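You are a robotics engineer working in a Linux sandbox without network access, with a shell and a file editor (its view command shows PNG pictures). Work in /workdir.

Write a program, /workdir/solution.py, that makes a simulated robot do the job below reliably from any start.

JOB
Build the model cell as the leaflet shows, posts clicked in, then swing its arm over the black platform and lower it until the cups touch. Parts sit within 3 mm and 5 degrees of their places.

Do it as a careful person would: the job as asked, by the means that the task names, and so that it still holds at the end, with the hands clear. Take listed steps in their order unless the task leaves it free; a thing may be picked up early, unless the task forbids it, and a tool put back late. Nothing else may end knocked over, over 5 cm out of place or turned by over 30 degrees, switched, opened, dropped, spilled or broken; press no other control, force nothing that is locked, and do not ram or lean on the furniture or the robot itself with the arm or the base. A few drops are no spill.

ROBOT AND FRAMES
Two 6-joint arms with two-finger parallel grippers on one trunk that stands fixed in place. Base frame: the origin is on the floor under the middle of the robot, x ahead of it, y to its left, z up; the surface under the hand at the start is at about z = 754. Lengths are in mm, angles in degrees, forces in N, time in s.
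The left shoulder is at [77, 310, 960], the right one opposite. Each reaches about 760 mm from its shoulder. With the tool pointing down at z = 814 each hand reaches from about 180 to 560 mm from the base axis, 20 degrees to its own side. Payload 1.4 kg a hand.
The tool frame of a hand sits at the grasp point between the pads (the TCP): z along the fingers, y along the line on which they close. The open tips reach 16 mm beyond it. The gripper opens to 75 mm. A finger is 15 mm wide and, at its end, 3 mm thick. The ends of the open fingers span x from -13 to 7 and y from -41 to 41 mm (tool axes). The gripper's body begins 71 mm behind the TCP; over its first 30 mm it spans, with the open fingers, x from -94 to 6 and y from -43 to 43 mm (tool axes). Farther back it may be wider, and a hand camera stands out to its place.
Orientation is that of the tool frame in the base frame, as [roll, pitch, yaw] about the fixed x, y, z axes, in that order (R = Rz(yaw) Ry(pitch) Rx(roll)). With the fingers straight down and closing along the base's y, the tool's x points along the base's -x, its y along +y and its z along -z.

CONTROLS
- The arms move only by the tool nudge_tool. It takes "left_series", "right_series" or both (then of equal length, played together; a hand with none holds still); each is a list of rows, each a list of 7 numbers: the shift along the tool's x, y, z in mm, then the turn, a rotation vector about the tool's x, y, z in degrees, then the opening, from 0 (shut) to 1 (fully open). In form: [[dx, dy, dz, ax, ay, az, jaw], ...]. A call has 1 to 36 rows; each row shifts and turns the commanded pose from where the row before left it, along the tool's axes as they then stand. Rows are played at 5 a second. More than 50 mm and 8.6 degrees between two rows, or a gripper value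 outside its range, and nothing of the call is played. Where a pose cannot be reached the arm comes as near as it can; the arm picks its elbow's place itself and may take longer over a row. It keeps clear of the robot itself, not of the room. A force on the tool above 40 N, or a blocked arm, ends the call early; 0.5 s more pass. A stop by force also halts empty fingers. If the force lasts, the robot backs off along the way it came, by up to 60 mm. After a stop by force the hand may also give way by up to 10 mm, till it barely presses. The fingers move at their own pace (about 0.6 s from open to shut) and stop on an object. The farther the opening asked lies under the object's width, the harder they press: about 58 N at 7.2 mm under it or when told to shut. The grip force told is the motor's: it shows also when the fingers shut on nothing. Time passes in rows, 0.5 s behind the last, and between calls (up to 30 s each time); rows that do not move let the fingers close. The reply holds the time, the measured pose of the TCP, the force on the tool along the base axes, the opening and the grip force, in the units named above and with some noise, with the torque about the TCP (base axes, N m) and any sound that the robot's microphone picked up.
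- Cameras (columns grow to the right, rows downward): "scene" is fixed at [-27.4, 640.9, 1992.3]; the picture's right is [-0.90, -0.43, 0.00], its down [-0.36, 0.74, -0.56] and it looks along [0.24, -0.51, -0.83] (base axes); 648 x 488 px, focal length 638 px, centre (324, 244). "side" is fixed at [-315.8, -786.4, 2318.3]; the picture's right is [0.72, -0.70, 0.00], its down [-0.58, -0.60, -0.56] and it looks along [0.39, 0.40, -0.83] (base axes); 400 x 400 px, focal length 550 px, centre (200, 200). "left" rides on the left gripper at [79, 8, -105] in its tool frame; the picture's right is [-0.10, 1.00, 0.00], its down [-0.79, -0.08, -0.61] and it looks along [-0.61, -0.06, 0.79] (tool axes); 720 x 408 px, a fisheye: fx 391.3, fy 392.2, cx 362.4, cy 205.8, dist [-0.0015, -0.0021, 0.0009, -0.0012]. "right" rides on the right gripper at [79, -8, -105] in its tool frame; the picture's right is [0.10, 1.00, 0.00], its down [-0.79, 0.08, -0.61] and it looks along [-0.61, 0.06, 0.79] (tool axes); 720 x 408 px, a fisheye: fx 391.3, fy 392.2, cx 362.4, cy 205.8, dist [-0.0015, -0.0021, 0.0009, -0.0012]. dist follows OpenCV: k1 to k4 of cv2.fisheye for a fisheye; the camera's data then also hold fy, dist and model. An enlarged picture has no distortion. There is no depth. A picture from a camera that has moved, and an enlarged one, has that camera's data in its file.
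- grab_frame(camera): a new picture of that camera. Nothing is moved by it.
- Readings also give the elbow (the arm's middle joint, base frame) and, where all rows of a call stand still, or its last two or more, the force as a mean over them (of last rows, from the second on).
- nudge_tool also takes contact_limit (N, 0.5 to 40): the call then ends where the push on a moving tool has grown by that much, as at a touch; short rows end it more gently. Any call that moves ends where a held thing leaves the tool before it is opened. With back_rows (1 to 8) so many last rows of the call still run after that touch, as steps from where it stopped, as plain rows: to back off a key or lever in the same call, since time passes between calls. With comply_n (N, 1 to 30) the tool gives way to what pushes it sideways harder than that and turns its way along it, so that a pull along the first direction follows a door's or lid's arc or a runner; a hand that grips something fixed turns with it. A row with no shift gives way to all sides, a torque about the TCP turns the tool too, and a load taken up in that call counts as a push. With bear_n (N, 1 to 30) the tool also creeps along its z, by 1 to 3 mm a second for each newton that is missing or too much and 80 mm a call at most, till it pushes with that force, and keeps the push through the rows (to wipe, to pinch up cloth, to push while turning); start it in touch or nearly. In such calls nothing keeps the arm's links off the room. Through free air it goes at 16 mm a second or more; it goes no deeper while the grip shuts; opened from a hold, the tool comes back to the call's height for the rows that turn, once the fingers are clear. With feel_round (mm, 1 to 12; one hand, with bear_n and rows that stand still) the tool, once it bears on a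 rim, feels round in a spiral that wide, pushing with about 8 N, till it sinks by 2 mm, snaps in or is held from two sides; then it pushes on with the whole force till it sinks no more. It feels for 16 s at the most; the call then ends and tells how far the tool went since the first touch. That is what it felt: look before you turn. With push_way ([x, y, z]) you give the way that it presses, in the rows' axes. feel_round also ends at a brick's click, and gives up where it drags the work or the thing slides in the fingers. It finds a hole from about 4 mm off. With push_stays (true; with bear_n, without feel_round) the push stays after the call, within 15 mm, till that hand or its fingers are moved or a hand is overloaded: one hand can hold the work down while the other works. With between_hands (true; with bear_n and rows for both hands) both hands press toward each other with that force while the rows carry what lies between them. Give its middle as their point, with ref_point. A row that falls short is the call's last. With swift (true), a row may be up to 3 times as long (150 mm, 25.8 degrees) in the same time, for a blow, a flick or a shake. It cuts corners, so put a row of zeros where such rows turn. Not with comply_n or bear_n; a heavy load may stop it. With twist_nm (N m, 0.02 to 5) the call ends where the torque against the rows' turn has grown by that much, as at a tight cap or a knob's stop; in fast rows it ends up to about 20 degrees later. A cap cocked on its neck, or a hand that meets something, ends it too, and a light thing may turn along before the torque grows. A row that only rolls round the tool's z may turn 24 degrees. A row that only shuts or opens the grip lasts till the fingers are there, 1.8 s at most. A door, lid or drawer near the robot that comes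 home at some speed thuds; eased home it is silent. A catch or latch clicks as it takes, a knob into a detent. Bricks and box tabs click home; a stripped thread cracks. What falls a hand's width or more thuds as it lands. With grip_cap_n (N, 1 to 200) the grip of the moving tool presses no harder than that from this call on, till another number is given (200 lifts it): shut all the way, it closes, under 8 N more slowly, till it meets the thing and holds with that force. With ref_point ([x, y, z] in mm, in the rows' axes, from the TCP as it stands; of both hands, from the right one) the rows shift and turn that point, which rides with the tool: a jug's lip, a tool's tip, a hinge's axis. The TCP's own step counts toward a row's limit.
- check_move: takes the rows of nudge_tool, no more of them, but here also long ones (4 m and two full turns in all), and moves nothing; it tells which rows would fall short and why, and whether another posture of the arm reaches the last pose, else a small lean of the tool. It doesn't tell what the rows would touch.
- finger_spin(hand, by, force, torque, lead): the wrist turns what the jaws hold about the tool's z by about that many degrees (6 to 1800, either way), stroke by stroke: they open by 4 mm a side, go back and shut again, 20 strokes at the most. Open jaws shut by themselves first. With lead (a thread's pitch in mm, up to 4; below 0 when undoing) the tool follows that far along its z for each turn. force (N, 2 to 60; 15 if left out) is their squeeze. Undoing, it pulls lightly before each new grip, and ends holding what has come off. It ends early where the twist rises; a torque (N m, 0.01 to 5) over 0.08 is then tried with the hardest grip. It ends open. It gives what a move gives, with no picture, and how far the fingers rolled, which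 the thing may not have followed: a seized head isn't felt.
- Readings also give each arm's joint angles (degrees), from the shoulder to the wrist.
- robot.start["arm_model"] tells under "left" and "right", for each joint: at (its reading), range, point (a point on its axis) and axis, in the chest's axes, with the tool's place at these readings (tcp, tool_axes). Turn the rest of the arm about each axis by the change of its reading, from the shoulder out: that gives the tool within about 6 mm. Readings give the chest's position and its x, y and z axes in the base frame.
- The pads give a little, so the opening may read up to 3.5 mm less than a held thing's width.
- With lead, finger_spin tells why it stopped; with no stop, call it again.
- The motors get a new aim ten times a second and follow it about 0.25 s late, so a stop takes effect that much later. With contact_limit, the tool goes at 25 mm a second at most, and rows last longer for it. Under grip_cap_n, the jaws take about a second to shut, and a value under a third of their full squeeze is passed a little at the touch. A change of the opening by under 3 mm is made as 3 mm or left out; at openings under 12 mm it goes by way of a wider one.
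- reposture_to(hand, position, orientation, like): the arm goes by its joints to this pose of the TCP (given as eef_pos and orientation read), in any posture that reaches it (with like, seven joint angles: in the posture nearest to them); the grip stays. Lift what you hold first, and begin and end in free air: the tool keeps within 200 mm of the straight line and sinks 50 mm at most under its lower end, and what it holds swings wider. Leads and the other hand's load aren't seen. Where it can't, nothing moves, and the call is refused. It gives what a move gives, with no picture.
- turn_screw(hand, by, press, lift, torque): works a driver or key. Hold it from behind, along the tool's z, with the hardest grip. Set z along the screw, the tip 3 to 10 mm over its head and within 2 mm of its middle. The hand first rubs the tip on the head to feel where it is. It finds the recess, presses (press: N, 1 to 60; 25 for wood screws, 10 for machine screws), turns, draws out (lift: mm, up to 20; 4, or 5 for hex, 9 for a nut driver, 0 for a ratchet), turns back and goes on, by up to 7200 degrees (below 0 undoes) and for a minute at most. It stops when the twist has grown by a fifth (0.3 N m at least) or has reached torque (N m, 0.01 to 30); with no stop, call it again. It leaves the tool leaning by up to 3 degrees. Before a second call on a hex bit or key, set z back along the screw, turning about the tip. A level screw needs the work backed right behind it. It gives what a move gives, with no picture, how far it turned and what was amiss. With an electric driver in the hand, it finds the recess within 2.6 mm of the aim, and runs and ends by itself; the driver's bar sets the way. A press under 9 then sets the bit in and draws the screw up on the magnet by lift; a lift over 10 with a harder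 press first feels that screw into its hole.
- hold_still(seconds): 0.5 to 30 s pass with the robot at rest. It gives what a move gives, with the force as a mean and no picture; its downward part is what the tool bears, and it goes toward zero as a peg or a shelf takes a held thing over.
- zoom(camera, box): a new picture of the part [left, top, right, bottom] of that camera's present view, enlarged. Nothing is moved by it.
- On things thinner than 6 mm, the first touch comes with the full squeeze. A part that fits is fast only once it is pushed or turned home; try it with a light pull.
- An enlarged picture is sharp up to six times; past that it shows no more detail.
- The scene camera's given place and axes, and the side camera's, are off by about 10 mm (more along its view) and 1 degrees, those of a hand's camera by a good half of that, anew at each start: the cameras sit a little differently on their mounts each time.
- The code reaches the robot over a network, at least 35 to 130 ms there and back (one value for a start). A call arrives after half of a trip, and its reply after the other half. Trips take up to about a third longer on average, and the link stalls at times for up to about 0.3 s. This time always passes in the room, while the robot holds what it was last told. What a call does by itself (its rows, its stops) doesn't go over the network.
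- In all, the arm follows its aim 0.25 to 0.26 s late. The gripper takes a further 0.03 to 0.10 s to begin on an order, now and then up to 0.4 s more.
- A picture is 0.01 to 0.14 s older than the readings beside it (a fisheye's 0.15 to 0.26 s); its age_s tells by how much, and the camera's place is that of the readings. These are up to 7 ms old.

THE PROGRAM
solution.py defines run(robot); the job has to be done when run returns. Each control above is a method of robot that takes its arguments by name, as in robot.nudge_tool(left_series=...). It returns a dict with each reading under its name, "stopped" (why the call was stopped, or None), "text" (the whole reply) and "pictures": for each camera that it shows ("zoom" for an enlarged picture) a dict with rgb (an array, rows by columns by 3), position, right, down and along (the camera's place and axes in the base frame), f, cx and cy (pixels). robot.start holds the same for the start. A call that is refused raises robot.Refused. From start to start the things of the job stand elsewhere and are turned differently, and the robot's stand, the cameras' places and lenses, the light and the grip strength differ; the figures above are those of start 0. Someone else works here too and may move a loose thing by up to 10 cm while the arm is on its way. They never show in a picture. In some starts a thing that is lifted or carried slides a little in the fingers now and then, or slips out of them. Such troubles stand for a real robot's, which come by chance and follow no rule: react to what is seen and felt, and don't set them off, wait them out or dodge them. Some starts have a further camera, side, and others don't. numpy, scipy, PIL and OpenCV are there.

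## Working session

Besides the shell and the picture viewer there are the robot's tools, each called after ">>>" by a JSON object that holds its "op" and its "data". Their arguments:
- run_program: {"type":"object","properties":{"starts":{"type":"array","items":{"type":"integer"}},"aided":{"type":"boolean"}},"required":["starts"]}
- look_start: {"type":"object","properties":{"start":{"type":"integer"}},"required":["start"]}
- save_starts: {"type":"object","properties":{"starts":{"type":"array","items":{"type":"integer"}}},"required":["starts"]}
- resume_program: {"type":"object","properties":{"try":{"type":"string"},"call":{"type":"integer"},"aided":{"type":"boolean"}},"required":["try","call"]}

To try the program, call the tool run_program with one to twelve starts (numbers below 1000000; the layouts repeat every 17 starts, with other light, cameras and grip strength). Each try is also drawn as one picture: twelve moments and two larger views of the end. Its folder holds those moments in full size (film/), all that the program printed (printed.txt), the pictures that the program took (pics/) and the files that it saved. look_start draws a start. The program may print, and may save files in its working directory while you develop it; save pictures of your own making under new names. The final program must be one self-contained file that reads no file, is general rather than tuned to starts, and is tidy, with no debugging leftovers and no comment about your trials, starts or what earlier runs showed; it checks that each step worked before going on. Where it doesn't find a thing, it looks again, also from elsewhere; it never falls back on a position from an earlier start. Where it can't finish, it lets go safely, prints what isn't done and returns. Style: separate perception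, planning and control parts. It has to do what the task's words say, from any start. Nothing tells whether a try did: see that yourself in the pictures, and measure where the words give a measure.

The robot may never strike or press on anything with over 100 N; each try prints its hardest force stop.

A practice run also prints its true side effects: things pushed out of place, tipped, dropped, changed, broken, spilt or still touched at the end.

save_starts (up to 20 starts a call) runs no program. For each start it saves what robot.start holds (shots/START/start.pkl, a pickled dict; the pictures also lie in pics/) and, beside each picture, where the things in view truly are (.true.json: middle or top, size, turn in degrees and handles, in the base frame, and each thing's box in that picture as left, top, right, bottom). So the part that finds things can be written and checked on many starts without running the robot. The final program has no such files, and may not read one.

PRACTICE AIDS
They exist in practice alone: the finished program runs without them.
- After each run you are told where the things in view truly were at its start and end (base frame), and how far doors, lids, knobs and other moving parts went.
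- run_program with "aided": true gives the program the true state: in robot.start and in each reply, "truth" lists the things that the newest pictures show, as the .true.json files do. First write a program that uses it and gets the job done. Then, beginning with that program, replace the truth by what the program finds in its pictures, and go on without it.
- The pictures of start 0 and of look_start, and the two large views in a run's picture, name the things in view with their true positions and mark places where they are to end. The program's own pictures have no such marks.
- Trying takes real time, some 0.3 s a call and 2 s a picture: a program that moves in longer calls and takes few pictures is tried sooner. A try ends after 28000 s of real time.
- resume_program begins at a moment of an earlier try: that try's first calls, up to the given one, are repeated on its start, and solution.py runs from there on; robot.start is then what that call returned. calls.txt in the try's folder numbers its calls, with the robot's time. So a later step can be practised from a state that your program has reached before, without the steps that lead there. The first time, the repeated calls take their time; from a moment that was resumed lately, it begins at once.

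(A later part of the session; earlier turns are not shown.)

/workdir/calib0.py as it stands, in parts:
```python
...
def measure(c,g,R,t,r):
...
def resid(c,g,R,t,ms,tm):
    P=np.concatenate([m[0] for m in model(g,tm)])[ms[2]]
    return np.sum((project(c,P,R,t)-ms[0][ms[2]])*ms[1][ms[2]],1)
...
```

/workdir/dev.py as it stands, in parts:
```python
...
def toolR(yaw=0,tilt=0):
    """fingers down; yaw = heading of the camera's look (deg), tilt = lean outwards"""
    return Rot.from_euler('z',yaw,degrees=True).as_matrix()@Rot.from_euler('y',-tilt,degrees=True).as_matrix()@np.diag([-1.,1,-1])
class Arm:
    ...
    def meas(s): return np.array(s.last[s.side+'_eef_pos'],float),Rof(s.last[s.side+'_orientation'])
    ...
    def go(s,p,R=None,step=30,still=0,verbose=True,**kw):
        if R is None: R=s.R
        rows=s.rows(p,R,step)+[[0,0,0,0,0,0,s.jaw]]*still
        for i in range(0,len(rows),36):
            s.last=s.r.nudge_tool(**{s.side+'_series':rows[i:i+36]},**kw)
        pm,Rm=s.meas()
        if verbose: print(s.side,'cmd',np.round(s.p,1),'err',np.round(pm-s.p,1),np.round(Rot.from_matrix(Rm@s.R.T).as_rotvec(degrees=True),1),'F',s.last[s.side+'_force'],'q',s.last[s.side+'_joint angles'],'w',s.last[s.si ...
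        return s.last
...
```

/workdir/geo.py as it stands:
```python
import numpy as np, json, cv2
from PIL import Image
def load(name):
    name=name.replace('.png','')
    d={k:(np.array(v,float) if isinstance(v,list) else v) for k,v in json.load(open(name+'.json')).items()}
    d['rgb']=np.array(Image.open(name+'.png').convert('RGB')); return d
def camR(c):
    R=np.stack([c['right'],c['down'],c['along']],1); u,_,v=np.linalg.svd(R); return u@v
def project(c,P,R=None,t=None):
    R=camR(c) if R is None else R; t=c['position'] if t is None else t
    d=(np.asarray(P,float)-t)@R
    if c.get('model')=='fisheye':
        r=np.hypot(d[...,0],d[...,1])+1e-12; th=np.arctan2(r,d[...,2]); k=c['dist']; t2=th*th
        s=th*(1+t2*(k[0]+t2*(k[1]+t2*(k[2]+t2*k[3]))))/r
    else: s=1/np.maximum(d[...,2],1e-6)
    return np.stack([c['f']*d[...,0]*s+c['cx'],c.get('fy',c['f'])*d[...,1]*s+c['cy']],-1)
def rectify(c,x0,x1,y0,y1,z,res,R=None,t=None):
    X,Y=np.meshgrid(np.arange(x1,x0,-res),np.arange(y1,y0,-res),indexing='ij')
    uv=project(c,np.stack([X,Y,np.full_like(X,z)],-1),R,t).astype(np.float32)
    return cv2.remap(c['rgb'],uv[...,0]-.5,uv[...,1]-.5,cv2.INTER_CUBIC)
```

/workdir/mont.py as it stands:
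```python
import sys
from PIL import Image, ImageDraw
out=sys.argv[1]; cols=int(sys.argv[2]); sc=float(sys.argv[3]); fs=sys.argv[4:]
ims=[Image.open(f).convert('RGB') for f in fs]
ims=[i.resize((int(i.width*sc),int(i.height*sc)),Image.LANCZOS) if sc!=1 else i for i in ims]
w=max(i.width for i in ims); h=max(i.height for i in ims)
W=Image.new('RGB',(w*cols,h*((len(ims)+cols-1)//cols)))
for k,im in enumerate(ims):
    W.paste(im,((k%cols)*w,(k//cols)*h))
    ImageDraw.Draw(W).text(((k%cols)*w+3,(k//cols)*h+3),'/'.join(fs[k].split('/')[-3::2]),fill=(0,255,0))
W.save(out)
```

```bash
cd /workdir; ls runs/006_start1 | head; cat > calib1.py <<'E'
from calib0 import *
import pickle,sys
g=dict(x0=-154.8,x1=65,y0=-194.8,y1=184.8,zb=-10.8,dx=-75,dy=120,dr=26,hr=33.2,hrad=4.3,sq=44.7,sqz=3.5,pr=5.9,ha=0)
def fit(c,R,t):
    R0,t0=R,t
    for r in (40,40,25,15,8,5,3,3):
        ms=measure(c,g,R,t,r)
        up=lambda x:(Rot.from_rotvec(x[:3]*1e-3).as_matrix()@R,t+x[3:])
        f=lambda x:np.r_[resid(c,g,*up(x),ms,t),(up(x)[1]-t0)/30*r]
        s=least_squares(f,np.zeros(6),loss='cauchy',f_scale=r/5 if r>3 else .4); R,t=up(s.x)
    J=s.jac; C=np.linalg.inv(J.T@J)*.3**2
    return R,t,np.median(abs(s.fun)),np.sum(abs(s.fun)<.7),C
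if __name__=='__main__':
  for run in sys.argv[1:]:
    D=pickle.load(open(f'runs/{run}/log.pkl','rb')); out=[]
    for e in D['log']:
        c=e['r']['pictures'][e['side']]; R0=camR(c); t0=c['position']-D['pv']
        R,t,md,n,C=fit(c,R0,t0)
        out.append(dict(side=e['side'],R0=R0,t0=t0,R=R,t=t,C=C,n=n,md=md,r={k:v for k,v in e['r'].items() if k!='pictures'},cmd=e['cmd']))
        if run==sys.argv[1]: print(e['side'][0],np.round(t-t0,1),np.round(Rot.from_matrix(R@R0.T).as_rotvec(degrees=True),2),round(md,2),n,np.round(np.sqrt(np.diag(C))[3:],2),np.round(e['r'][e['side']+'_joint angles']))
    pickle.dump(dict(out=out,pv=D['pv'],model=D['model']),open(f'runs/{run}/poses.pkl','wb'))
E
time python3 calib1.py 006_start1 006_start9 006_start14
```

```text
calls.txt
film
film.png
log.pkl
pics
printed.txt
solution.pyTraceback (most recent call last):
  File "/workdir/calib1.py", line 20, in <module>
    if run==sys.argv[1]: print(e['side'][0],np.round(t-t0,1),np.round(Rot.from_matrix(R@R0.T).as_rotvec(degrees=True),2),round(md,2),n,np.round(np.sqrt(np.diag(C))[3:],2),np.round(e['r'][e['side']+'_joint angles']))
                                                                                                                                                                                    ~~~~~~^^^^^^^^^^^^^^^^^^^^^^^^^^^
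KeyError: 'left_joint angles'

real	0m1.181s
user	0m1.167s
sys	0m0.120s
```

```bash
cd /workdir; python3 -c "
import pickle
D=pickle.load(open('runs/006_start1/log.pkl','rb'))
print({k:v for k,v in D['log'][0]['r'].items() if k!='pictures'})
"; python3 - <<'E'
import re
s=open('/workdir/calib1.py').read()
s=s.replace("for e in D['log']:","lines=[l for l in open(f'runs/{run}/printed.txt') if ' cmd ' in l]; lines=lines[2:24]+lines[25:]\n    for e,l in zip(D['log'],lines):\n        e['r'][e['side']+'_joint angles']=eval(l.split(' q ')[1].split(' w ')[0]); e['r']['F']=eval(l.split(' F ')[1].split(' q ')[0])")
open('/workdir/calib1.py','w').write(s)
E
time python3 calib1.py 006_start1 006_start9 006_start14
```

```text
{'stopped': None, 'text': 'taken', 'taken': ''}
l [-0.9  2.  -5.8] [-2.44 -3.29 -1.98] 0.2 309 [0.19 0.1  0.21] [ 27.   6.   0. 115.  40.  90.   2.]
l [-4.8  2.8 -6.2] [-2.56 -3.16 -2.06] 0.2 285 [0.22 0.13 0.25] [ 27.  11.   0. 103.  54.  89.  24.]
l [-4.5  3.2 -5.5] [-2.55 -2.99 -1.85] 0.2 282 [0.22 0.12 0.25] [ 28.  12.   0. 103.  54.  91.  25.]
l [-1.1 -3.6 -6.1] [-3.27 -2.23 -2.02] 0.22 199 [0.43 0.2  0.43] [ 41.   5.   0. 100.  56.  92. -31.]
l [-0.3 -2.9 -6.3] [-3.03 -2.51 -2.28] 0.18 178 [0.21 0.12 0.22] [ 40.  15.   0. 105.  41.  91. -14.]
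l [-0.1 -1.9 -6.4] [-3.04 -2.32 -2.08] 0.17 189 [0.22 0.13 0.22] [ 41.  14.   0. 106.  40.  93. -14.]
l [-2.3 -1.7 -8.4] [-3.38 -2.27 -2.07] 0.18 199 [0.36 0.17 0.29] [ 39.  22.   0.  80.  67.  91. -14.]
l [-0.6 -2.9 -7. ] [-3.46 -1.8  -1.89] 0.17 176 [0.45 0.18 0.27] [ 42.  22.   0.  82.  63.  91. -37.]
l [-0.6 -4.4 -6.3] [-3.39 -1.95 -2.18] 0.18 174 [0.49 0.18 0.27] [ 41.  20.   0.  85.  60.  90. -38.]
l [-2.  -0.4 -9.2] [-3.44 -2.63 -1.79] 0.2 280 [0.31 0.12 0.2 ] [ 31.  23.   0.  91.  62.  90. -25.]
l [ 0.  -2.7 -7. ] [-3.41 -2.36 -2.04] 0.22 247 [0.3  0.09 0.19] [ 31.  17.   0. 103.  51.  91. -45.]
l [-0.1 -2.4 -6.8] [-3.41 -2.32 -2.14] 0.23 252 [0.32 0.09 0.19] [ 30.  17.   0. 102.  52.  92. -44.]
l [ -3.    1.2 -10.1] [-3.51 -2.22 -1.65] 0.24 219 [0.4  0.22 0.29] [39. 38.  0. 57. 82. 90. -3.]
l [-4.9  2.7 -6.1] [-2.74 -2.88 -1.95] 0.17 270 [0.2  0.11 0.23] [ 30.  16.   0. 103.  54.  90.  26.]
l [-4.6  2.6 -6.5] [-2.73 -2.98 -1.91] 0.17 268 [0.21 0.11 0.24] [ 28.  16.   0. 103.  53.  88.  24.]
l [-1.1  0.8 -5.9] [-2.66 -2.87 -2.03] 0.19 299 [0.18 0.1  0.22] [ 34.   8.   0. 113.  40.  90.   7.]
l [-0.2 -4.1 -7.2] [-3.5  -1.78 -1.98] 0.18 189 [0.24 0.12 0.29] [ 46.  16.   0. 102.  47.  91. -29.]
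l [-0.9 -5.2 -7.2] [-3.46 -1.8  -2.24] 0.2 186 [0.25 0.12 0.3 ] [ 46.  16.   0. 102.  47.  91. -29.]
l [-3.2 -0.8 -9.1] [-3.42 -2.2  -1.94] 0.18 279 [0.23 0.15 0.24] [42. 21.  0. 93. 59. 90.  1.]
l [-1.1 -2.5 -6.4] [-3.14 -2.68 -2.22] 0.21 262 [0.38 0.14 0.28] [ 32.   6.   0. 103.  55.  91. -34.]
l [-0.7 -1.2 -6.7] [-3.22 -2.63 -1.99] 0.2 261 [0.37 0.13 0.26] [ 32.   8.   0. 102.  55.  92. -32.]
l [ 0.1  0.4 -6. ] [-2.76 -2.88 -2.12] 0.18 251 [0.21 0.1  0.21] [ 33.  15.   0. 105.  41.  90.  -6.]
r [-5.3 -2.3 -2.1] [ 0.12 -0.65 -1.54] 0.18 186 [0.28 0.1  0.4 ] [ 22.  11.   0. 131.  33.  90. -40.]
r [-4.7  1.5 -3.6] [ 0.07 -0.82 -1.28] 0.14 236 [0.36 0.31 0.46] [  1.   8.   0. 108.  65.  90.   7.]
r [-4.8  2.2 -3.2] [ 0.09 -0.83 -1.31] 0.14 235 [0.36 0.32 0.46] [  0.   9.   0. 106.  67.  91.   7.]
r [-4.8 -0.4 -2.2] [-0.24 -1.05 -1.46] 0.12 163 [0.56 0.33 1.01] [  8.  18.   0. 110.  62.  89. -22.]
r [-6.8  1.4 -1.2] [-0.41 -1.04 -1.35] 0.12 145 [0.7  0.32 0.58] [  8.  15.   0. 104.  62.  90. -40.]
r [-5.3 -0.1 -0.6] [-0.18 -0.64 -1.41] 0.13 148 [0.9  0.39 0.68] [  8.  15.   0. 102.  63.  90. -39.]
r [-5.6 -1.7 -3.3] [ 0.12 -0.82 -1.56] 0.17 200 [0.38 0.13 0.56] [ 15.   5.   0. 129.  47.  90. -44.]
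r [-5.1  0.  -2.4] [ 0.1  -0.55 -1.37] 0.17 218 [0.19 0.22 0.67] [ 12.   4.   0. 128.  42.  90. -15.]
r [-5.   0.6 -1.9] [ 0.02 -0.54 -1.26] 0.17 222 [0.21 0.21 0.66] [ 11.   4.   0. 128.  44.  90. -16.]
r [-4.7  1.9 -0.6] [-0.04 -0.46 -1.37] 0.16 253 [0.2  0.07 0.42] [  0.  15.   0. 124.  38.  90. -17.]
r [-5.  -2.6 -0.2] [-0.31 -0.82 -1.5 ] 0.2 167 [0.38 0.2  0.7 ] [ 26.  13.   0. 128.  38.  90. -43.]
r [-5.7 -2.  -0.6] [-0.27 -0.94 -1.52] 0.18 144 [0.41 0.26 0.79] [ 28.  13.   0. 129.  38.  92. -40.]
r [-6.6 -1.4 -2.6] [-0.08 -1.33 -1.24] 0.16 224 [0.67 0.27 0.42] [ 20.  18.   0.  95.  77.  89. -46.]
r [-6.9  2.8 -0.5] [-0.74 -1.12 -1.38] 0.13 136 [0.54 0.36 0.76] [  4.  11.   0. 114.  60.  89. -36.]
r [-29.1  34.5  19.7] [-8.08 -5.19 -2.62] 0.25 84 [1.04 0.72 1.5 ] [  4.   9.   0. 116.  60.  88. -38.]
r [-3.7  1.9 -2.1] [ 0.02 -0.58 -1.28] 0.19 207 [0.29 0.22 0.46] [  1.   8.   0. 124.  49.  90.   1.]
real	0m46.116s
user	0m45.762s
sys	0m0.532s
```

```bash
cd /workdir; cat > calib2.py <<'E'
import numpy as np,pickle,sys
from scipy.spatial.transform import Rotation as Rot
np.set_printoptions(suppress=True,linewidth=200,precision=2)
def chain(m,q):
    R=np.eye(3);t=np.zeros(3);A=[];P=[]
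    for j in (0,1,3,4,5,6):
        a=np.array(m['axis'][j]);a=a/np.linalg.norm(a);p=np.array(m['point'][j])
        A.append(R@a);P.append(R@p+t)
        Rj=Rot.from_rotvec(a*np.radians(q[j]-m['at'][j])).as_matrix()
        t=R@(p-Rj@p)+t;R=R@Rj
    return np.array(A),np.array(P)+[0,0,960],R@m['tcp']+t+[0,0,960],R@np.array(m['tool_axes']).T
def feats(e,m,pv,prevq,opts):
    q=e['r'][e['side']+'_joint angles'];A,P,tcp,Rt=chain(m,q);c=e['t0']+pv
    J=np.vstack([A.T,np.cross(A,c-P).T])*np.pi/180 # per degree
    J[:3]*=1000
    cols=[J];pr=[[3]*6]
    M=np.zeros((6,6));M[:3,:3]=Rt*17.45;M[3:,3:]=Rt;cols.append(M);pr.append([1,1,1,5,5,5])
    # gravity torques
    masses=[((P[1]+P[2])/2,1.2,1),((P[2]+P[3])/2,1.0,2),((P[3]+P[4])/2,.45,3),((P[4]+P[5])/2,.4,4),(tcp-Rt[:,2]*90-Rt[:,0]*40,.7,5)]
    tau=np.array([sum(A[j]@np.cross((x-P[j])/1000,[0,0,-9.81*w]) for x,w,k in masses if k>=j) for j in range(6)])
    if 'g' in opts: cols.append((J*tau)[:,1:5]);pr.append([1]*4)
    if 'b' in opts:
        s=np.sign(np.delete(np.array(q)-prevq,2));cols.append(J*s);pr.append([1]*6)
    if 'l' in opts:
        s=np.delete(np.array(q)-m['at'],2)/60;cols.append(J*s);pr.append([1]*6)
    if 'B' in opts:
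        M=np.zeros((6,6));M[:3,:3]=np.eye(3)*17.45;M[3:,3:]=np.eye(3);M[3:,:3]=np.cross(np.eye(3),c-P[0]).T*np.pi/180;cols.append(M);pr.append([.5,.5,.5,3,3,3])
    return np.hstack(cols),np.concatenate(pr),tau
if __name__=='__main__':
  for run in sys.argv[1:]:
    D=pickle.load(open(f'runs/{run}/poses.pkl','rb'))
    for side in ('left','right'):
        E=[e for e in D['out'] if e['side']==side];m=D['model'][side]
        for opts in ('','g','gb','gl','gB','gblB'):
            X=[];Y=[];W=[];prev=np.array(m['at']);taus=[]
            for e in E:
                F,pr,tau=feats(e,m,D['pv'],prev,opts);prev=np.array(e['r'][side+'_joint angles'])
                if e['n']<120: continue
                y=np.r_[Rot.from_matrix(e['R']@e['R0'].T).as_rotvec()*1000,e['t']-e['t0']]
                C=e['C']*2+np.diag([.5,.5,.5,.1,.1,.1])**2;w=np.linalg.inv(np.linalg.cholesky(C))
                X.append(F);Y.append(y);W.append(w);taus.append(tau)
            A=np.vstack([w@x for w,x in zip(W,X)]+[np.diag(1/pr)]);b=np.concatenate([w@y for w,y in zip(W,Y)]+[0*pr])
            s=np.linalg.lstsq(A,b,rcond=None)[0];r=np.array([y-x@s for x,y in zip(X,Y)])
            # error at a point 200mm along the view
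            rp=np.array([rr[3:]+np.cross(rr[:3]/1000,[80,0,-180]) for rr in r])
            print(run,side,opts.ljust(5),'chi',round(np.sqrt(np.mean((A@s-b)**2)),2),'rot',r[:,:3].std(0)/17.45,'pos',r[:,3:].std(0),'pt',rp.std(0))
            if opts in('g','gb'): print('      ',s)
E
python3 calib2.py 006_start1 006_start9 006_start14
```

```text
006_start1 left       chi 4.7 rot [0.13 0.1  0.12] pos [0.81 1.13 1.6 ] pt [0.75 1.07 1.64]
006_start1 left g     chi 3.43 rot [0.14 0.14 0.11] pos [0.6  1.16 0.86] pt [0.46 1.07 0.72]
       [ 0.63 -5.37  2.83 -2.9  -1.58 -1.43 -0.2  -0.61 -0.33 -2.12  1.39  9.36  0.26 -0.01  0.77 -1.14]
006_start1 left gb    chi 2.96 rot [0.15 0.13 0.05] pos [0.61 1.1  0.87] pt [0.45 0.89 0.72]
       [ 0.61 -5.32  2.8  -2.94 -1.55 -1.17 -0.17 -0.51 -0.07 -1.75  1.85  9.06  0.26 -0.02  0.67  1.54 -0.09 -0.02 -0.01 -0.03 -0.   -0.02]
006_start1 left gl    chi 3.08 rot [0.14 0.16 0.13] pos [0.72 1.04 0.91] pt [0.43 0.93 0.76]
006_start1 left gB    chi 1.98 rot [0.04 0.08 0.12] pos [0.43 0.49 0.3 ] pt [0.28 0.61 0.24]
006_start1 left gblB  chi 0.76 rot [0.02 0.06 0.04] pos [0.28 0.16 0.25] pt [0.14 0.19 0.18]
006_start1 right       chi 2.65 rot [0.19 0.21 0.1 ] pos [1.08 0.96 0.9 ] pt [0.66 0.76 0.86]
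006_start1 right g     chi 2.28 rot [0.18 0.14 0.1 ] pos [0.87 0.94 0.86] pt [0.5  0.73 0.85]
       [ 0.17 -1.22  1.15 -1.07  0.24  1.34 -0.18  0.25  0.22  2.22 -0.77  0.98  0.03 -0.04  1.13 -3.62]
006_start1 right gb    chi 1.82 rot [0.18 0.13 0.06] pos [0.79 0.78 0.85] pt [0.45 0.53 0.84]
       [ 0.04 -1.4   1.36 -1.18  0.19  1.36 -0.16  0.34  0.1   1.27 -0.93  1.09  0.03 -0.03  1.17 -3.26 -0.09  0.01  0.    0.02 -0.03 -0.02]
006_start1 right gl    chi 1.99 rot [0.18 0.13 0.08] pos [0.77 0.8  0.82] pt [0.41 0.6  0.81]
006_start1 right gB    chi 1.75 rot [0.2  0.13 0.1 ] pos [0.67 0.85 0.88] pt [0.34 0.48 0.86]
006_start1 right gblB  chi 1.32 rot [0.2  0.1  0.07] pos [0.56 0.72 0.82] pt [0.31 0.26 0.83]
006_start9 left       chi 2.99 rot [0.09 0.12 0.1 ] pos [0.84 0.57 0.86] pt [0.72 0.66 0.77]
006_start9 left g     chi 2.42 rot [0.07 0.15 0.1 ] pos [0.74 0.56 0.64] pt [0.61 0.56 0.55]
       [ 0.31 -2.24 -1.51 -0.69  0.58  1.19  0.19 -0.03 -0.74 -7.12  2.69 11.91  0.13  0.52  0.15 -2.11]
006_start9 left gb    chi 1.83 rot [0.07 0.14 0.07] pos [0.6  0.39 0.67] pt [0.47 0.29 0.54]
       [ 0.3  -2.23 -1.18 -0.79  0.59  1.46  0.21  0.07 -0.48 -6.88  3.19 11.68  0.13  0.45  0.16 -0.28 -0.09 -0.03 -0.01 -0.01 -0.02 -0.02]
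006_start9 left gl    chi 2.22 rot [0.06 0.15 0.09] pos [0.78 0.57 0.57] pt [0.56 0.6  0.48]
006_start9 left gB    chi 2.16 rot [0.05 0.14 0.11] pos [0.79 0.54 0.56] pt [0.6  0.55 0.45]
006_start9 left gblB  chi 1.27 rot [0.03 0.11 0.06] pos [0.64 0.29 0.48] pt [0.44 0.32 0.36]
006_start9 right       chi 2.75 rot [0.16 0.32 0.12] pos [1.26 0.81 1.5 ] pt [0.65 0.67 1.24]
006_start9 right g     chi 2.2 rot [0.16 0.26 0.12] pos [0.98 0.82 1.53] pt [0.34 0.65 1.25]
       [ 0.3  -3.07  2.03 -1.48 -0.45 -2.2   0.06 -0.38 -0.17  0.7   2.46  4.93  0.15 -0.16  1.77  0.14]
006_start9 right gb    chi 1.87 rot [0.15 0.26 0.08] pos [1.   0.66 1.49] pt [0.33 0.54 1.21]
       [ 0.21 -3.22  1.82 -1.47 -0.44 -2.05  0.03 -0.33 -0.4  -0.04  2.05  5.48  0.14 -0.09  2.04  1.14 -0.07  0.03  0.02 -0.01  0.   -0.02]
006_start9 right gl    chi 2.01 rot [0.15 0.25 0.1 ] pos [1.09 0.7  1.47] pt [0.44 0.6  1.2 ]
006_start9 right gB    chi 1.88 rot [0.18 0.24 0.12] pos [1.14 0.75 1.48] pt [0.47 0.52 1.24]
006_start9 right gblB  chi 1.46 rot [0.16 0.24 0.08] pos [1.09 0.55 1.46] pt [0.39 0.39 1.21]
006_start14 left       chi 7.53 rot [0.16 0.26 0.12] pos [1.24 2.37 1.84] pt [0.87 2.55 1.8 ]
006_start14 left g     chi 6.68 rot [0.19 0.26 0.12] pos [1.1  2.27 1.15] pt [0.66 2.51 0.87]
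       [ -0.66   4.84  -6.38   3.88   0.53  -3.69  -0.1    0.35  -1.92  -9.92 -12.24  -0.38  -0.22   0.59  -0.17  -3.61]
006_start14 left gb    chi 6.07 rot [0.15 0.26 0.11] pos [1.04 2.06 1.06] pt [0.74 2.3  0.79]
       [ -0.6    5.09  -6.43   3.64   0.67  -3.01   0.03   0.42  -1.32  -9.1  -10.71  -1.74  -0.22   0.6   -0.3   -1.55  -0.15  -0.05  -0.04   0.    -0.05  -0.02]
006_start14 left gl    chi 4.6 rot [0.17 0.2  0.3 ] pos [0.94 1.3  1.16] pt [0.52 1.15 0.94]
006_start14 left gB    chi 2.21 rot [0.06 0.08 0.13] pos [0.51 0.5  0.43] pt [0.33 0.54 0.38]
006_start14 left gblB  chi 1.3 rot [0.05 0.08 0.07] pos [0.47 0.27 0.34] pt [0.26 0.26 0.31]
006_start14 right       chi 3.89 rot [0.3  0.25 0.13] pos [1.36 0.63 2.2 ] pt [0.92 1.19 2.04]
006_start14 right g     chi 3.49 rot [0.26 0.2  0.13] pos [1.13 0.65 2.13] pt [0.83 1.11 1.95]
       [ 0.82  1.15 -0.14 -0.45  0.59 -3.14 -0.51  0.22 -0.87  6.47 -1.12 -1.94 -0.07 -0.02  0.9  -5.77]
006_start14 right gb    chi 2.87 rot [0.27 0.21 0.05] pos [1.19 0.52 2.18] pt [0.83 0.92 1.99]
       [ 0.67  1.1   1.26 -0.65  0.57 -3.09 -0.51  0.32 -0.97  6.16 -1.32 -2.49 -0.07 -0.27  0.57 -2.2  -0.16 -0.03 -0.06  0.03  0.02 -0.04]
006_start14 right gl    chi 2.6 rot [0.25 0.2  0.13] pos [1.   0.59 2.05] pt [0.65 0.71 1.85]
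006_start14 right gB    chi 2.39 rot [0.24 0.23 0.12] pos [1.02 0.68 2.06] pt [0.47 0.67 1.88]
006_start14 right gblB  chi 1.86 rot [0.22 0.2  0.07] pos [0.88 0.55 1.98] pt [0.34 0.55 1.82]
```

```bash
cd /workdir; cat > t2.py <<'E'
from geo import *
import glob
np.set_printoptions(precision=2,suppress=True,linewidth=200)
import matplotlib
E
python3 t2.py; cat > t2.py <<'E'
from geo import *
import glob
# log chroma histograms, one tile for each picture kind, summed over starts
tiles=[]
for cam in ('scene','side','left','right'):
    H=np.zeros((300,400));
    for i in range(17):
        im=cv2.GaussianBlur(load(f'shots/{i}/pics/000_{cam}')['rgb'].astype(np.float32),(0,0),1)+4
        a=np.log(im[...,0]/im[...,1]);b=np.log(im[...,1]/im[...,2]); m=im.max(2)>60
        H+=np.histogram2d(b[m],a[m],bins=(300,400),range=((-.4,1.4),(-.5,1.9)))[0]
    t=cv2.applyColorMap(np.clip(np.log1p(H)*25,0,255).astype(np.uint8)[::-1],cv2.COLORMAP_TURBO)[...,::-1].copy()
    for v in (0,.5,1,1.5): cv2.line(t,(int((v+.5)/2.4*400),0),(int((v+.5)/2.4*400),300),(255,255,255),1); cv2.line(t,(0,300-int((v+.4)/1.8*300)),(400,300-int((v+.4)/1.8*300)),(255,255,255),1)
    tiles.append(t)
Image.fromarray(np.hstack(tiles)).save('v/a.png')
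E
python3 t2.py; python3 mont.py v/b.png 4 0.6 shots/{2,4,6,10,11,15}/pics/000_{left,right}.png
```

```text
Traceback (most recent call last):
  File "/workdir/t2.py", line 4, in <module>
    import matplotlib
ModuleNotFoundError: No module named 'matplotlib'
```

View /workdir/v/a.png

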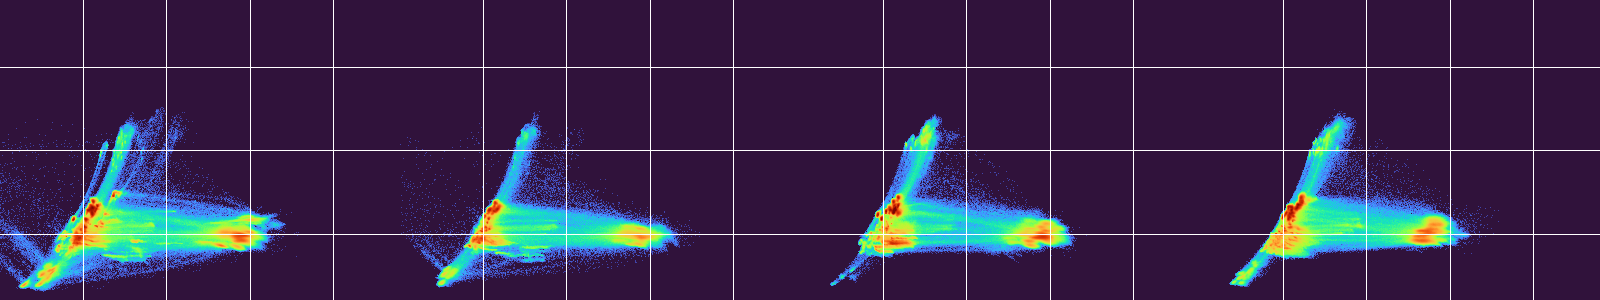

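View /workdir/v/b.png

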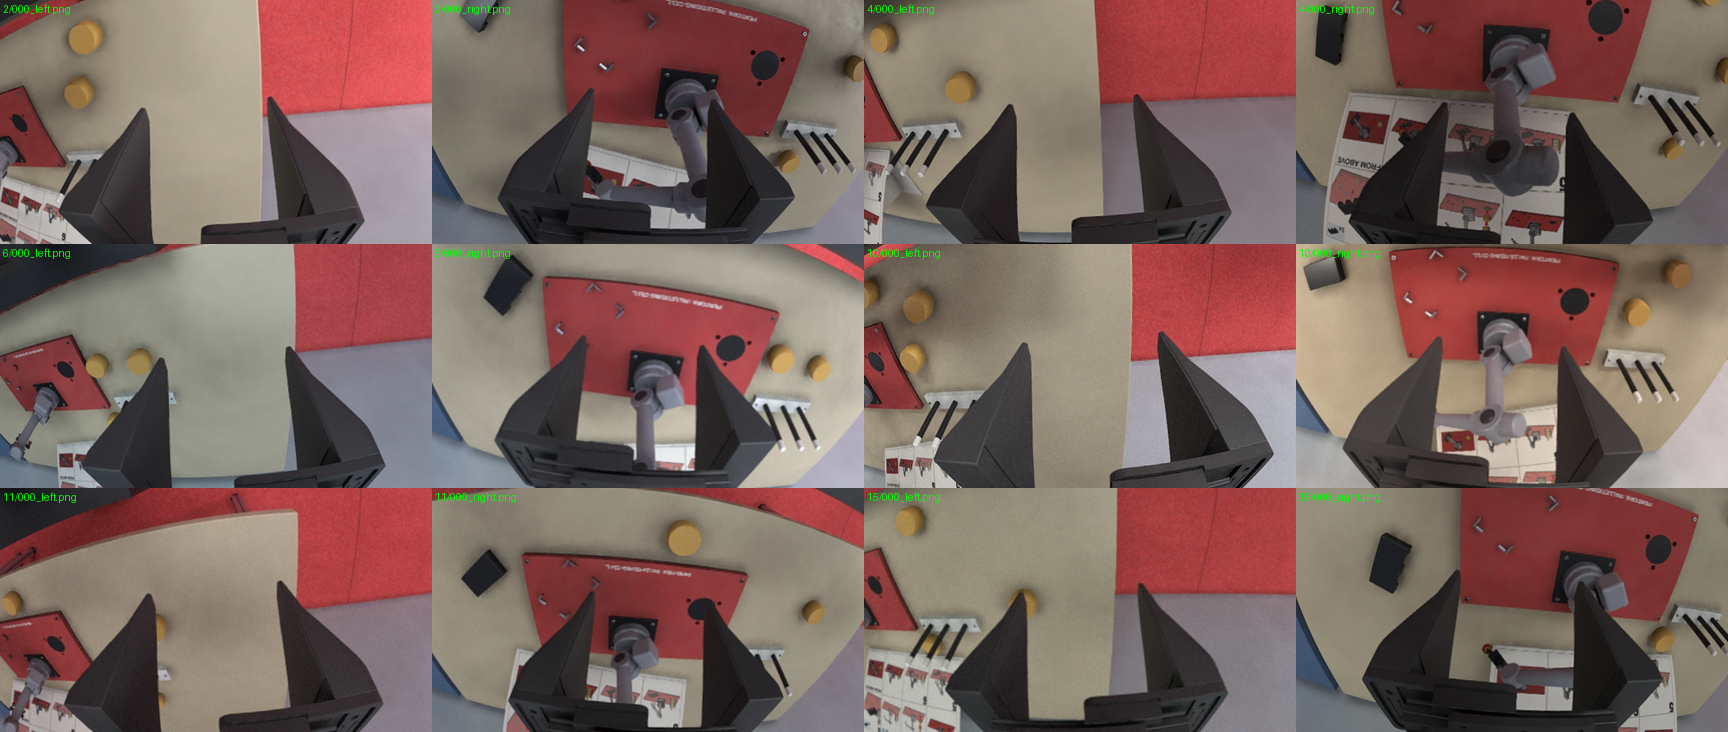

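```bash
cd /workdir; cat > body.py <<'E'
import sys
def run(robot):
    sys.stdout=open('out.txt','w')
    L=Arm(robot,'left');R=Arm(robot,'right')
    L.go([330,330,860],toolR(0,0),still=2)
    for j in (1,.68,.16,0):
        L.jaw=j; L.go(L.p,still=4)
        robot.grab_frame(camera='left')
        robot.zoom(camera='left',box=[220,120,500,300])
    L.go([400,200,930],toolR(-20,10),still=2)
    rng=np.random.default_rng(0)
    P=np.array([400,60,900.]);Rr=toolR(-20,10)
    print('unidirectional')
    for i in range(8):
        d=rng.uniform(-1.5,1.5,3)
        rows=L.rows(P+d+[3,6,15],Rr,8)+L.rows(P+d+[0,0,8],Rr,4)+L.rows(P+d,Rr,3)+[[0,0,0,0,0,0,0]]*2
        L.last=robot.nudge_tool(left_series=rows); pm,Rm=L.meas()
        print(np.round(d,1),np.round(pm-L.p,1),np.round(Rot.from_matrix(Rm@L.R.T).as_rotvec(degrees=True),1),L.last['left_force'],L.last['left_joint angles'])
    print('descend')
    for i in range(8): L.go(L.p+[0,0,-2],still=2)
    print('wait')
    for i in range(3): L.go(L.p,still=10)
    print('lateral')
    for i in range(10): L.go(L.p+[.3,.45,0],still=2)
    for i in range(10): L.go(L.p-[.3,.45,0],still=2)
    print('radial')
    for i in range(10): L.go(L.p+[.45,-.3,0],still=2)
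    for i in range(10): L.go(L.p-[.45,-.3,0],still=2)
    sys.stdout.close(); sys.stdout=sys.__stdout__
E
cat dev.py body.py > solution.py
```

```text
(no output)
```

>>> {"op": "run_program", "data": {"starts": [10]}}

```text
start 10: the program ran to its end; ended at 104 s after 73 calls; force stops 0; side effects: none; picture: runs/007_start10/film.png
truly, at the start (base frame, mm): model platform middle [310.0, -483.0, 749.0], turned -175.0 degrees; model cheese middle [374.0, 119.0, 755.0], turned -38.0 degrees; model cheese middle [279.0, 183.0, 755.0], turned -173.0 degrees; model cheese middle [225.0, 62.0, 755.0], turned -52.0 degrees; magazine post middle [490.0, 218.0, 808.0], turned -90.0 degrees; magazine post middle [490.0, 170.0, 808.0], turned -90.0 degrees; magazine post middle [490.0, 122.0, 808.0], turned -90.0 degrees; model arm middle [458.0, -146.0, 907.0], turned to 35.0 degrees (shut -6.0, open 40.0); model arm turret middle [446.0, -115.0, 803.0], turned to 70.0 degrees (shut -25.0, open 85.0)
truly, at the end (base frame, mm): model platform middle [310.0, -483.0, 749.0], turned -175.0 degrees; model cheese middle [374.0, 119.0, 755.0], turned -38.0 degrees; model cheese middle [279.0, 183.0, 755.0], turned -173.0 degrees; model cheese middle [225.0, 62.0, 755.0], turned -52.0 degrees; magazine post middle [490.0, 218.0, 808.0], turned -90.0 degrees; magazine post middle [490.0, 170.0, 808.0], turned -90.0 degrees; magazine post middle [490.0, 122.0, 808.0], turned -90.0 degrees; model arm middle [458.0, -146.0, 907.0], turned to 35.0 degrees (shut -6.0, open 40.0); model arm turret middle [446.0, -115.0, 803.0], turned to 70.0 degrees (shut -25.0, open 85.0); model cell leaflet middle [762.0, -66.0, 873.0], turned -75.0 degrees
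truly, parts that move: model arm turns from -6 (shut) to 40 (open) degrees: 35 at the start, 35 to 35 on the way, 35 at the end; model arm turret turns from -25 (shut) to 85 (open) degrees: 70 at the start, 70 to 70 on the way, 70 at the end
```

```bash
cd /workdir; sed 's/left cmd//; s/None \[\]//' runs/007_start10/out.txt | cut -c1-150; P=runs/007_start10/pics; python3 mont.py v/a.png 4 0.65 $P/*zoom.png $P/0[0-9][1-9]_left.png $P/010_left.png 2>/dev/null || python3 mont.py v/a.png 4 0.65 $P/*zoom.png $P/0[0-9][1-9]_left.png
```

```text
 [330. 330. 860.] err [ 1.5 -1.1  2.8] [-0.  -0.2 -0.2] F [-0.2, -0.2, 0.7] q [-5.2, 15.3, 0.0, 114.6, 49.9, 90.0, -5.4] w 75.0 
 [330. 330. 860.] err [ 1.5 -1.1  2.8] [-0.  -0.1 -0.2] F [0.4, 0.5, 0.3] q [-5.2, 15.3, 0.0, 114.6, 49.9, 90.0, -5.4] w 75.0 
 [330. 330. 860.] err [ 0.8 -0.4  2.4] [-0.  -0.1 -0.2] F [-0.5, 0.3, 0.4] q [-5.4, 15.3, 0.0, 114.8, 49.8, 90.0, -5.5] w 51.0 
 [330. 330. 860.] err [ 1.  -0.6  2.2] [-0.  -0.1 -0.2] F [1.5, 0.5, 1.2] q [-5.3, 15.3, 0.0, 114.8, 49.7, 90.0, -5.5] w 12.0 
 [330. 330. 860.] err [ 1.  -0.7  2.2] [-0.  -0.2 -0.2] F [0.2, 0.4, 0.2] q [-5.3, 15.3, 0.0, 114.8, 49.7, 90.0, -5.5] w 0.0 
 [400. 200. 930.] err [-0.6  0.5 -0.2] [-0.1 -0.2  0.2] F [-0.4, 1.1, 0.0] q [16.5, 18.7, 0.0, 93.2, 57.8, 89.4, -3.3] w 0.0 
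unidirectional
[ 0.4 -0.7 -1.4] [0.5 0.2 1.2] [-0.3  0.  -0.2] [0.1, 0.2, 0.1] [34.6, 34.1, 0.0, 77.5, 58.5, 92.2, 14.3]
[-1.5  0.9  1.2] [ 1.3 -0.7  1.9] [-0.3  0.  -0.1] [0.1, 0.0, -0.2] [34.6, 33.6, 0.0, 77.5, 59.0, 92.3, 14.4]
[0.3 0.7 0.1] [-0.5 -0.2  1.6] [-0.3  0.  -0.1] [0.4, -0.5, -0.3] [34.6, 33.7, 0.0, 77.7, 58.7, 92.3, 14.4]
[ 1.3  0.9 -1.5] [-0.5 -0.7  1.5] [-0.3 -0.1 -0.1] [-0.1, 0.1, 0.2] [34.6, 34.0, 0.0, 77.7, 58.4, 92.3, 14.4]
[ 1.1 -1.4  0.7] [-0.3  1.   0.7] [-0.2 -0.  -0. ] [0.3, 0.2, -0.4] [34.6, 34.0, 0.0, 77.3, 58.8, 92.3, 14.4]
[-1.   1.1  0.1] [-1.3  0.6 -1. ] [-0.2  0.2 -0. ] [1.1, -0.4, 0.3] [34.6, 33.4, 0.0, 78.7, 58.2, 92.3, 14.4]
[-0.6 -0.2 -1.4] [-1.2  1.8  0.6] [-0.2 -0.   0.1] [0.9, 0.1, 1.2] [34.6, 33.4, 0.0, 78.7, 58.1, 92.3, 14.4]
[-1.1  0.5  0.4] [-2.  -0.   0.3] [-0.2 -0.  -0.1] [0.2, -0.5, 0.8] [34.8, 33.2, 0.0, 78.6, 58.3, 92.3, 14.5]
descend
 [398.9  60.5 898.4] err [-2.3  0.1  0.3] [-0.2  0.1 -0.1] F [-0.2, -0.1, -0.5] q [34.8, 33.2, 0.0, 79.1, 57.9, 92.3, 14.5] w 0.0 
 [398.9  60.5 896.4] err [-2.3  0.7  0.7] [-0.2  0.1 -0. ] F [-0.4, 0.0, -0.8] q [34.8, 33.3, 0.0, 79.4, 57.5, 92.3, 14.5] w 0.0 
 [398.9  60.5 894.4] err [-2.1  0.1  1.1] [-0.3 -0.1 -0. ] F [0.8, -0.5, 0.2] q [34.8, 33.3, 0.0, 79.8, 57.0, 92.3, 14.5] w 0.0 
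 [398.9  60.5 892.4] err [-2.1  0.5  1.5] [-0.2 -0.  -0. ] F [-0.6, 0.6, -0.4] q [34.8, 33.3, 0.0, 80.1, 56.7, 92.3, 14.5] w 0.0 
 [398.9  60.5 890.4] err [-1.7  0.1  1.4] [-0.3 -0.1 -0.1] F [-0.2, 0.5, 0.7] q [34.8, 33.5, 0.0, 80.3, 56.3, 92.3, 14.5] w 0.0 
 [398.9  60.5 888.4] err [-1.3  0.2  1.3] [-0.3 -0.1 -0. ] F [-0.2, 0.1, 0.9] q [34.7, 33.6, 0.0, 80.6, 55.9, 92.3, 14.5] w 0.0 
 [398.9  60.5 886.4] err [-1.2 -0.4  1.3] [-0.3 -0.1 -0.1] F [-0.5, 0.4, 0.9] q [34.8, 33.7, 0.0, 80.9, 55.4, 92.3, 14.5] w 0.0 
 [398.9  60.5 884.4] err [-2.   0.3  0.5] [-0.3 -0.1 -0. ] F [-0.6, 1.2, 1.0] q [34.8, 33.7, 0.0, 81.5, 54.9, 92.3, 14.5] w 0.0 
wait
 [398.9  60.5 884.4] err [-2.   0.3  0.5] [-0.2 -0.  -0. ] F [-0.5, -0.6, -0.1] q [34.8, 33.7, 0.0, 81.5, 54.9, 92.3, 14.5] w 0.0 
 [398.9  60.5 884.4] err [-2.   0.3  0.4] [-0.2 -0.  -0. ] F [0.0, -0.5, -0.1] q [34.8, 33.8, 0.0, 81.5, 54.9, 92.3, 14.5] w 0.0 
 [398.9  60.5 884.4] err [-2.1  0.3  0.4] [-0.2 -0.  -0. ] F [0.4, 0.8, 0.0] q [34.8, 33.8, 0.0, 81.5, 54.9, 92.4, 14.5] w 0.0 
lateral
 [399.2  61.  884.4] err [-1.8  0.5 -0.2] [-0.2 -0.   0.1] F [-1.0, 0.2, -0.4] q [34.7, 33.9, 0.0, 81.5, 54.8, 92.3, 14.5] w 0.0 
 [399.5  61.4 884.4] err [-1.9  0.2 -0.2] [-0.2 -0.   0.1] F [-1.3, -0.6, 0.1] q [34.7, 33.9, 0.0, 81.5, 54.8, 92.3, 14.5] w 0.0 
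 [399.8  61.9 884.4] err [-2.  -0.2 -0. ] [-0.2 -0.   0.1] F [-0.7, 0.7, 0.1] q [34.6, 33.9, 0.0, 81.4, 54.9, 92.4, 14.5] w 0.0 
 [400.1  62.3 884.4] err [-1.9 -0.   0.1] [-0.2 -0.   0.1] F [-0.5, 0.5, 0.5] q [34.5, 33.9, 0.0, 81.4, 54.9, 92.3, 14.4] w 0.0 
 [400.4  62.8 884.4] err [-2.2 -0.5  0.1] [-0.2 -0.   0.1] F [0.2, 0.4, -0.2] q [34.5, 33.9, 0.0, 81.4, 54.9, 92.3, 14.4] w 0.0 
 [400.7  63.2 884.4] err [-1.9 -0.4 -0.1] [-0.3 -0.1  0.1] F [-0.9, 0.0, 0.1] q [34.4, 33.9, 0.0, 81.4, 54.8, 92.3, 14.3] w 0.0 
 [401.   63.7 884.4] err [-2.2 -0.9 -0.1] [-0.3 -0.1  0.1] F [0.4, 0.0, -0.9] q [34.4, 33.9, 0.0, 81.4, 54.8, 92.3, 14.3] w 0.0 
 [401.3  64.1 884.4] err [-2.1 -0.6 -0.2] [-0.2 -0.   0.1] F [-1.0, -0.1, -0.4] q [34.3, 33.9, 0.0, 81.4, 54.8, 92.3, 14.2] w 0.0 
 [401.6  64.6 884.4] err [-2.4 -1.1 -0.2] [-0.2 -0.   0.1] F [-0.6, 1.3, -0.5] q [34.3, 33.9, 0.0, 81.4, 54.8, 92.3, 14.2] w 0.0 
 [401.9  65.  884.4] err [-2.  -0.9 -0.2] [-0.3 -0.1  0.1] F [0.1, -0.4, 0.3] q [34.2, 33.9, 0.0, 81.4, 54.8, 92.3, 14.1] w 0.0 
 [401.6  64.6 884.4] err [-1.6 -0.5 -0.3] [-0.3 -0.1  0.1] F [-1.0, -0.8, 0.5] q [34.2, 33.9, 0.0, 81.4, 54.8, 92.3, 14.1] w 0.0 
 [401.3  64.1 884.4] err [-2.1  0.1 -0.7] [-0.1  0.  -0. ] F [-0.1, 0.1, 0.3] q [34.3, 33.9, 0.0, 81.6, 54.8, 92.4, 14.1] w 0.0 
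 [401.   63.7 884.4] err [-1.8  0.5 -0.6] [-0.1  0.  -0. ] F [0.6, -0.8, 0.6] q [34.3, 33.9, 0.0, 81.6, 54.8, 92.4, 14.1] w 0.0 
 [400.7  63.2 884.4] err [-1.8  0.6 -0.7] [-0.1  0.  -0. ] F [-0.3, 0.9, 0.5] q [34.4, 33.9, 0.0, 81.6, 54.8, 92.4, 14.1] w 0.0 
 [400.4  62.8 884.4] err [-1.8  0.9 -0.8] [-0.1  0.  -0.1] F [-0.5, 0.7, -0.1] q [34.4, 33.9, 0.0, 81.6, 54.8, 92.4, 14.1] w 0.0 
 [400.1  62.3 884.4] err [-1.5  1.4 -0.8] [-0.1  0.  -0.1] F [-1.0, 0.2, 0.1] q [34.4, 33.9, 0.0, 81.6, 54.8, 92.4, 14.1] w 0.0 
 [399.8  61.9 884.4] err [-1.3  1.3 -0.9] [-0.1  0.  -0.1] F [-0.6, 0.4, -0.3] q [34.5, 33.9, 0.0, 81.6, 54.8, 92.4, 14.2] w 0.0 
 [399.5  61.4 884.4] err [-1.4  1.1 -0.7] [-0.1 -0.1 -0. ] F [0.6, -0.3, 0.0] q [34.5, 33.9, 0.0, 81.6, 54.8, 92.4, 14.3] w 0.0 
 [399.2  61.  884.4] err [-1.1  1.5 -0.8] [-0.1  0.  -0. ] F [1.1, -0.9, 0.1] q [34.5, 33.9, 0.0, 81.6, 54.8, 92.4, 14.3] w 0.0 
 [398.9  60.5 884.4] err [-1.1  1.5 -0.8] [-0.2  0.1 -0. ] F [-0.7, 0.5, -0.3] q [34.6, 33.9, 0.0, 81.6, 54.8, 92.4, 14.3] w 0.0 
radial
 [399.3  60.2 884.4] err [-0.6  1.2 -0.7] [-0.2 -0.  -0. ] F [-1.7, 0.1, 0.6] q [34.6, 34.1, 0.0, 81.3, 54.8, 92.4, 14.3] w 0.0 
 [399.8  59.9 884.4] err [-1.1  1.5 -0.7] [-0.2 -0.  -0. ] F [-0.2, 0.1, 0.4] q [34.6, 34.1, 0.0, 81.3, 54.8, 92.4, 14.3] w 0.0 
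 [400.2  59.6 884.4] err [-0.5  1.3 -0.6] [-0.3 -0.1 -0. ] F [-0.3, 1.0, -0.2] q [34.6, 34.3, 0.0, 80.8, 54.9, 92.4, 14.3] w 0.0 
 [400.7  59.3 884.4] err [-1.   1.5 -0.6] [-0.3 -0.1 -0. ] F [-0.1, 1.4, -0.2] q [34.6, 34.3, 0.0, 80.8, 54.9, 92.4, 14.3] w 0.0 
 [401.1  59.  884.4] err [-1.5  1.  -0.6] [-0.3 -0.1 -0. ] F [-1.1, 1.3, -0.4] q [34.7, 34.4, 0.0, 80.7, 55.0, 92.4, 14.4] w 0.0 
 [401.6  58.7 884.4] err [-0.8  1.  -0.6] [-0.3 -0.1 -0. ] F [-0.9, 0.6, -0.8] q [34.6, 34.6, 0.0, 80.4, 55.1, 92.4, 14.4] w 0.0 
 [402.   58.4 884.4] err [-0.4  0.7 -0.2] [-0.3 -0.1 -0. ] F [-0.8, 1.2, -0.7] q [34.6, 34.8, 0.0, 80.0, 55.2, 92.4, 14.4] w 0.0 
 [402.5  58.1 884.4] err [ 0.   0.5 -0. ] [-0.3 -0.1 -0. ] F [-0.7, 1.0, -0.8] q [34.6, 35.1, 0.0, 79.5, 55.4, 92.4, 14.4] w 0.0 
 [402.9  57.8 884.4] err [-1.  -0.1 -0. ] [-0.3 -0.1 -0. ] F [-0.6, 0.0, -0.4] q [34.8, 35.1, 0.0, 79.5, 55.4, 92.4, 14.5] w 0.0 
 [403.4  57.5 884.4] err [-1.5  0.2 -0. ] [-0.3 -0.1 -0. ] F [-0.5, 0.4, 0.0] q [34.8, 35.1, 0.0, 79.5, 55.4, 92.4, 14.5] w 0.0 
 [402.9  57.8 884.4] err [-1.  -0.1 -0.1] [-0.3 -0.1 -0. ] F [-0.1, 0.6, 1.0] q [34.8, 35.1, 0.0, 79.5, 55.4, 92.4, 14.5] w 0.0 
 [402.5  58.1 884.4] err [-0.9 -0.1 -0.6] [-0.2 -0.  -0. ] F [0.8, -0.3, 0.0] q [34.7, 35.1, 0.0, 79.7, 55.4, 92.4, 14.5] w 0.0 
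 [402.   58.4 884.4] err [-0.6 -0.7 -0.6] [-0.2 -0.  -0. ] F [0.5, 0.0, -0.1] q [34.8, 35.1, 0.0, 79.7, 55.4, 92.4, 14.5] w 0.0 
 [401.6  58.7 884.4] err [-0.8 -0.  -1.5] [-0.2  0.1 -0. ] F [1.3, 0.1, 0.9] q [34.7, 35.1, 0.0, 79.9, 55.4, 92.4, 14.5] w 0.0 
 [401.1  59.  884.4] err [-0.2  0.1 -2. ] [-0.2  0.1  0.1] F [0.9, -0.3, 0.0] q [34.7, 35.1, 0.0, 80.0, 55.2, 92.4, 14.5] w 0.0 
 [400.7  59.3 884.4] err [ 0.3 -0.1 -2.1] [-0.2  0.1  0.1] F [0.3, -0.3, 0.5] q [34.7, 35.1, 0.0, 80.0, 55.3, 92.4, 14.5] w 0.0 
 [400.2  59.6 884.4] err [ 0.8 -0.4 -2.1] [-0.2  0.1  0.1] F [-0.4, -0.7, -0.2] q [34.7, 35.1, 0.0, 80.0, 55.3, 92.4, 14.5] w 0.0 
 [399.8  59.9 884.4] err [-0.4  0.2 -3.5] [0.  0.3 0.1] F [1.1, 0.5, 0.7] q [34.7, 34.9, 0.0, 80.5, 55.1, 92.4, 14.5] w 0.0 
 [399.3  60.2 884.4] err [-1.2  0.9 -3.5] [ 0.   0.4 -0. ] F [0.8, -1.2, 0.4] q [34.7, 34.7, 0.0, 81.0, 55.0, 92.4, 14.5] w 0.0 
 [398.9  60.5 884.4] err [-0.8  0.6 -3.5] [ 0.   0.4 -0. ] F [0.7, -0.4, 0.2] q [34.7, 34.7, 0.0, 81.0, 55.0, 92.4, 14.5] w 0.0 
```

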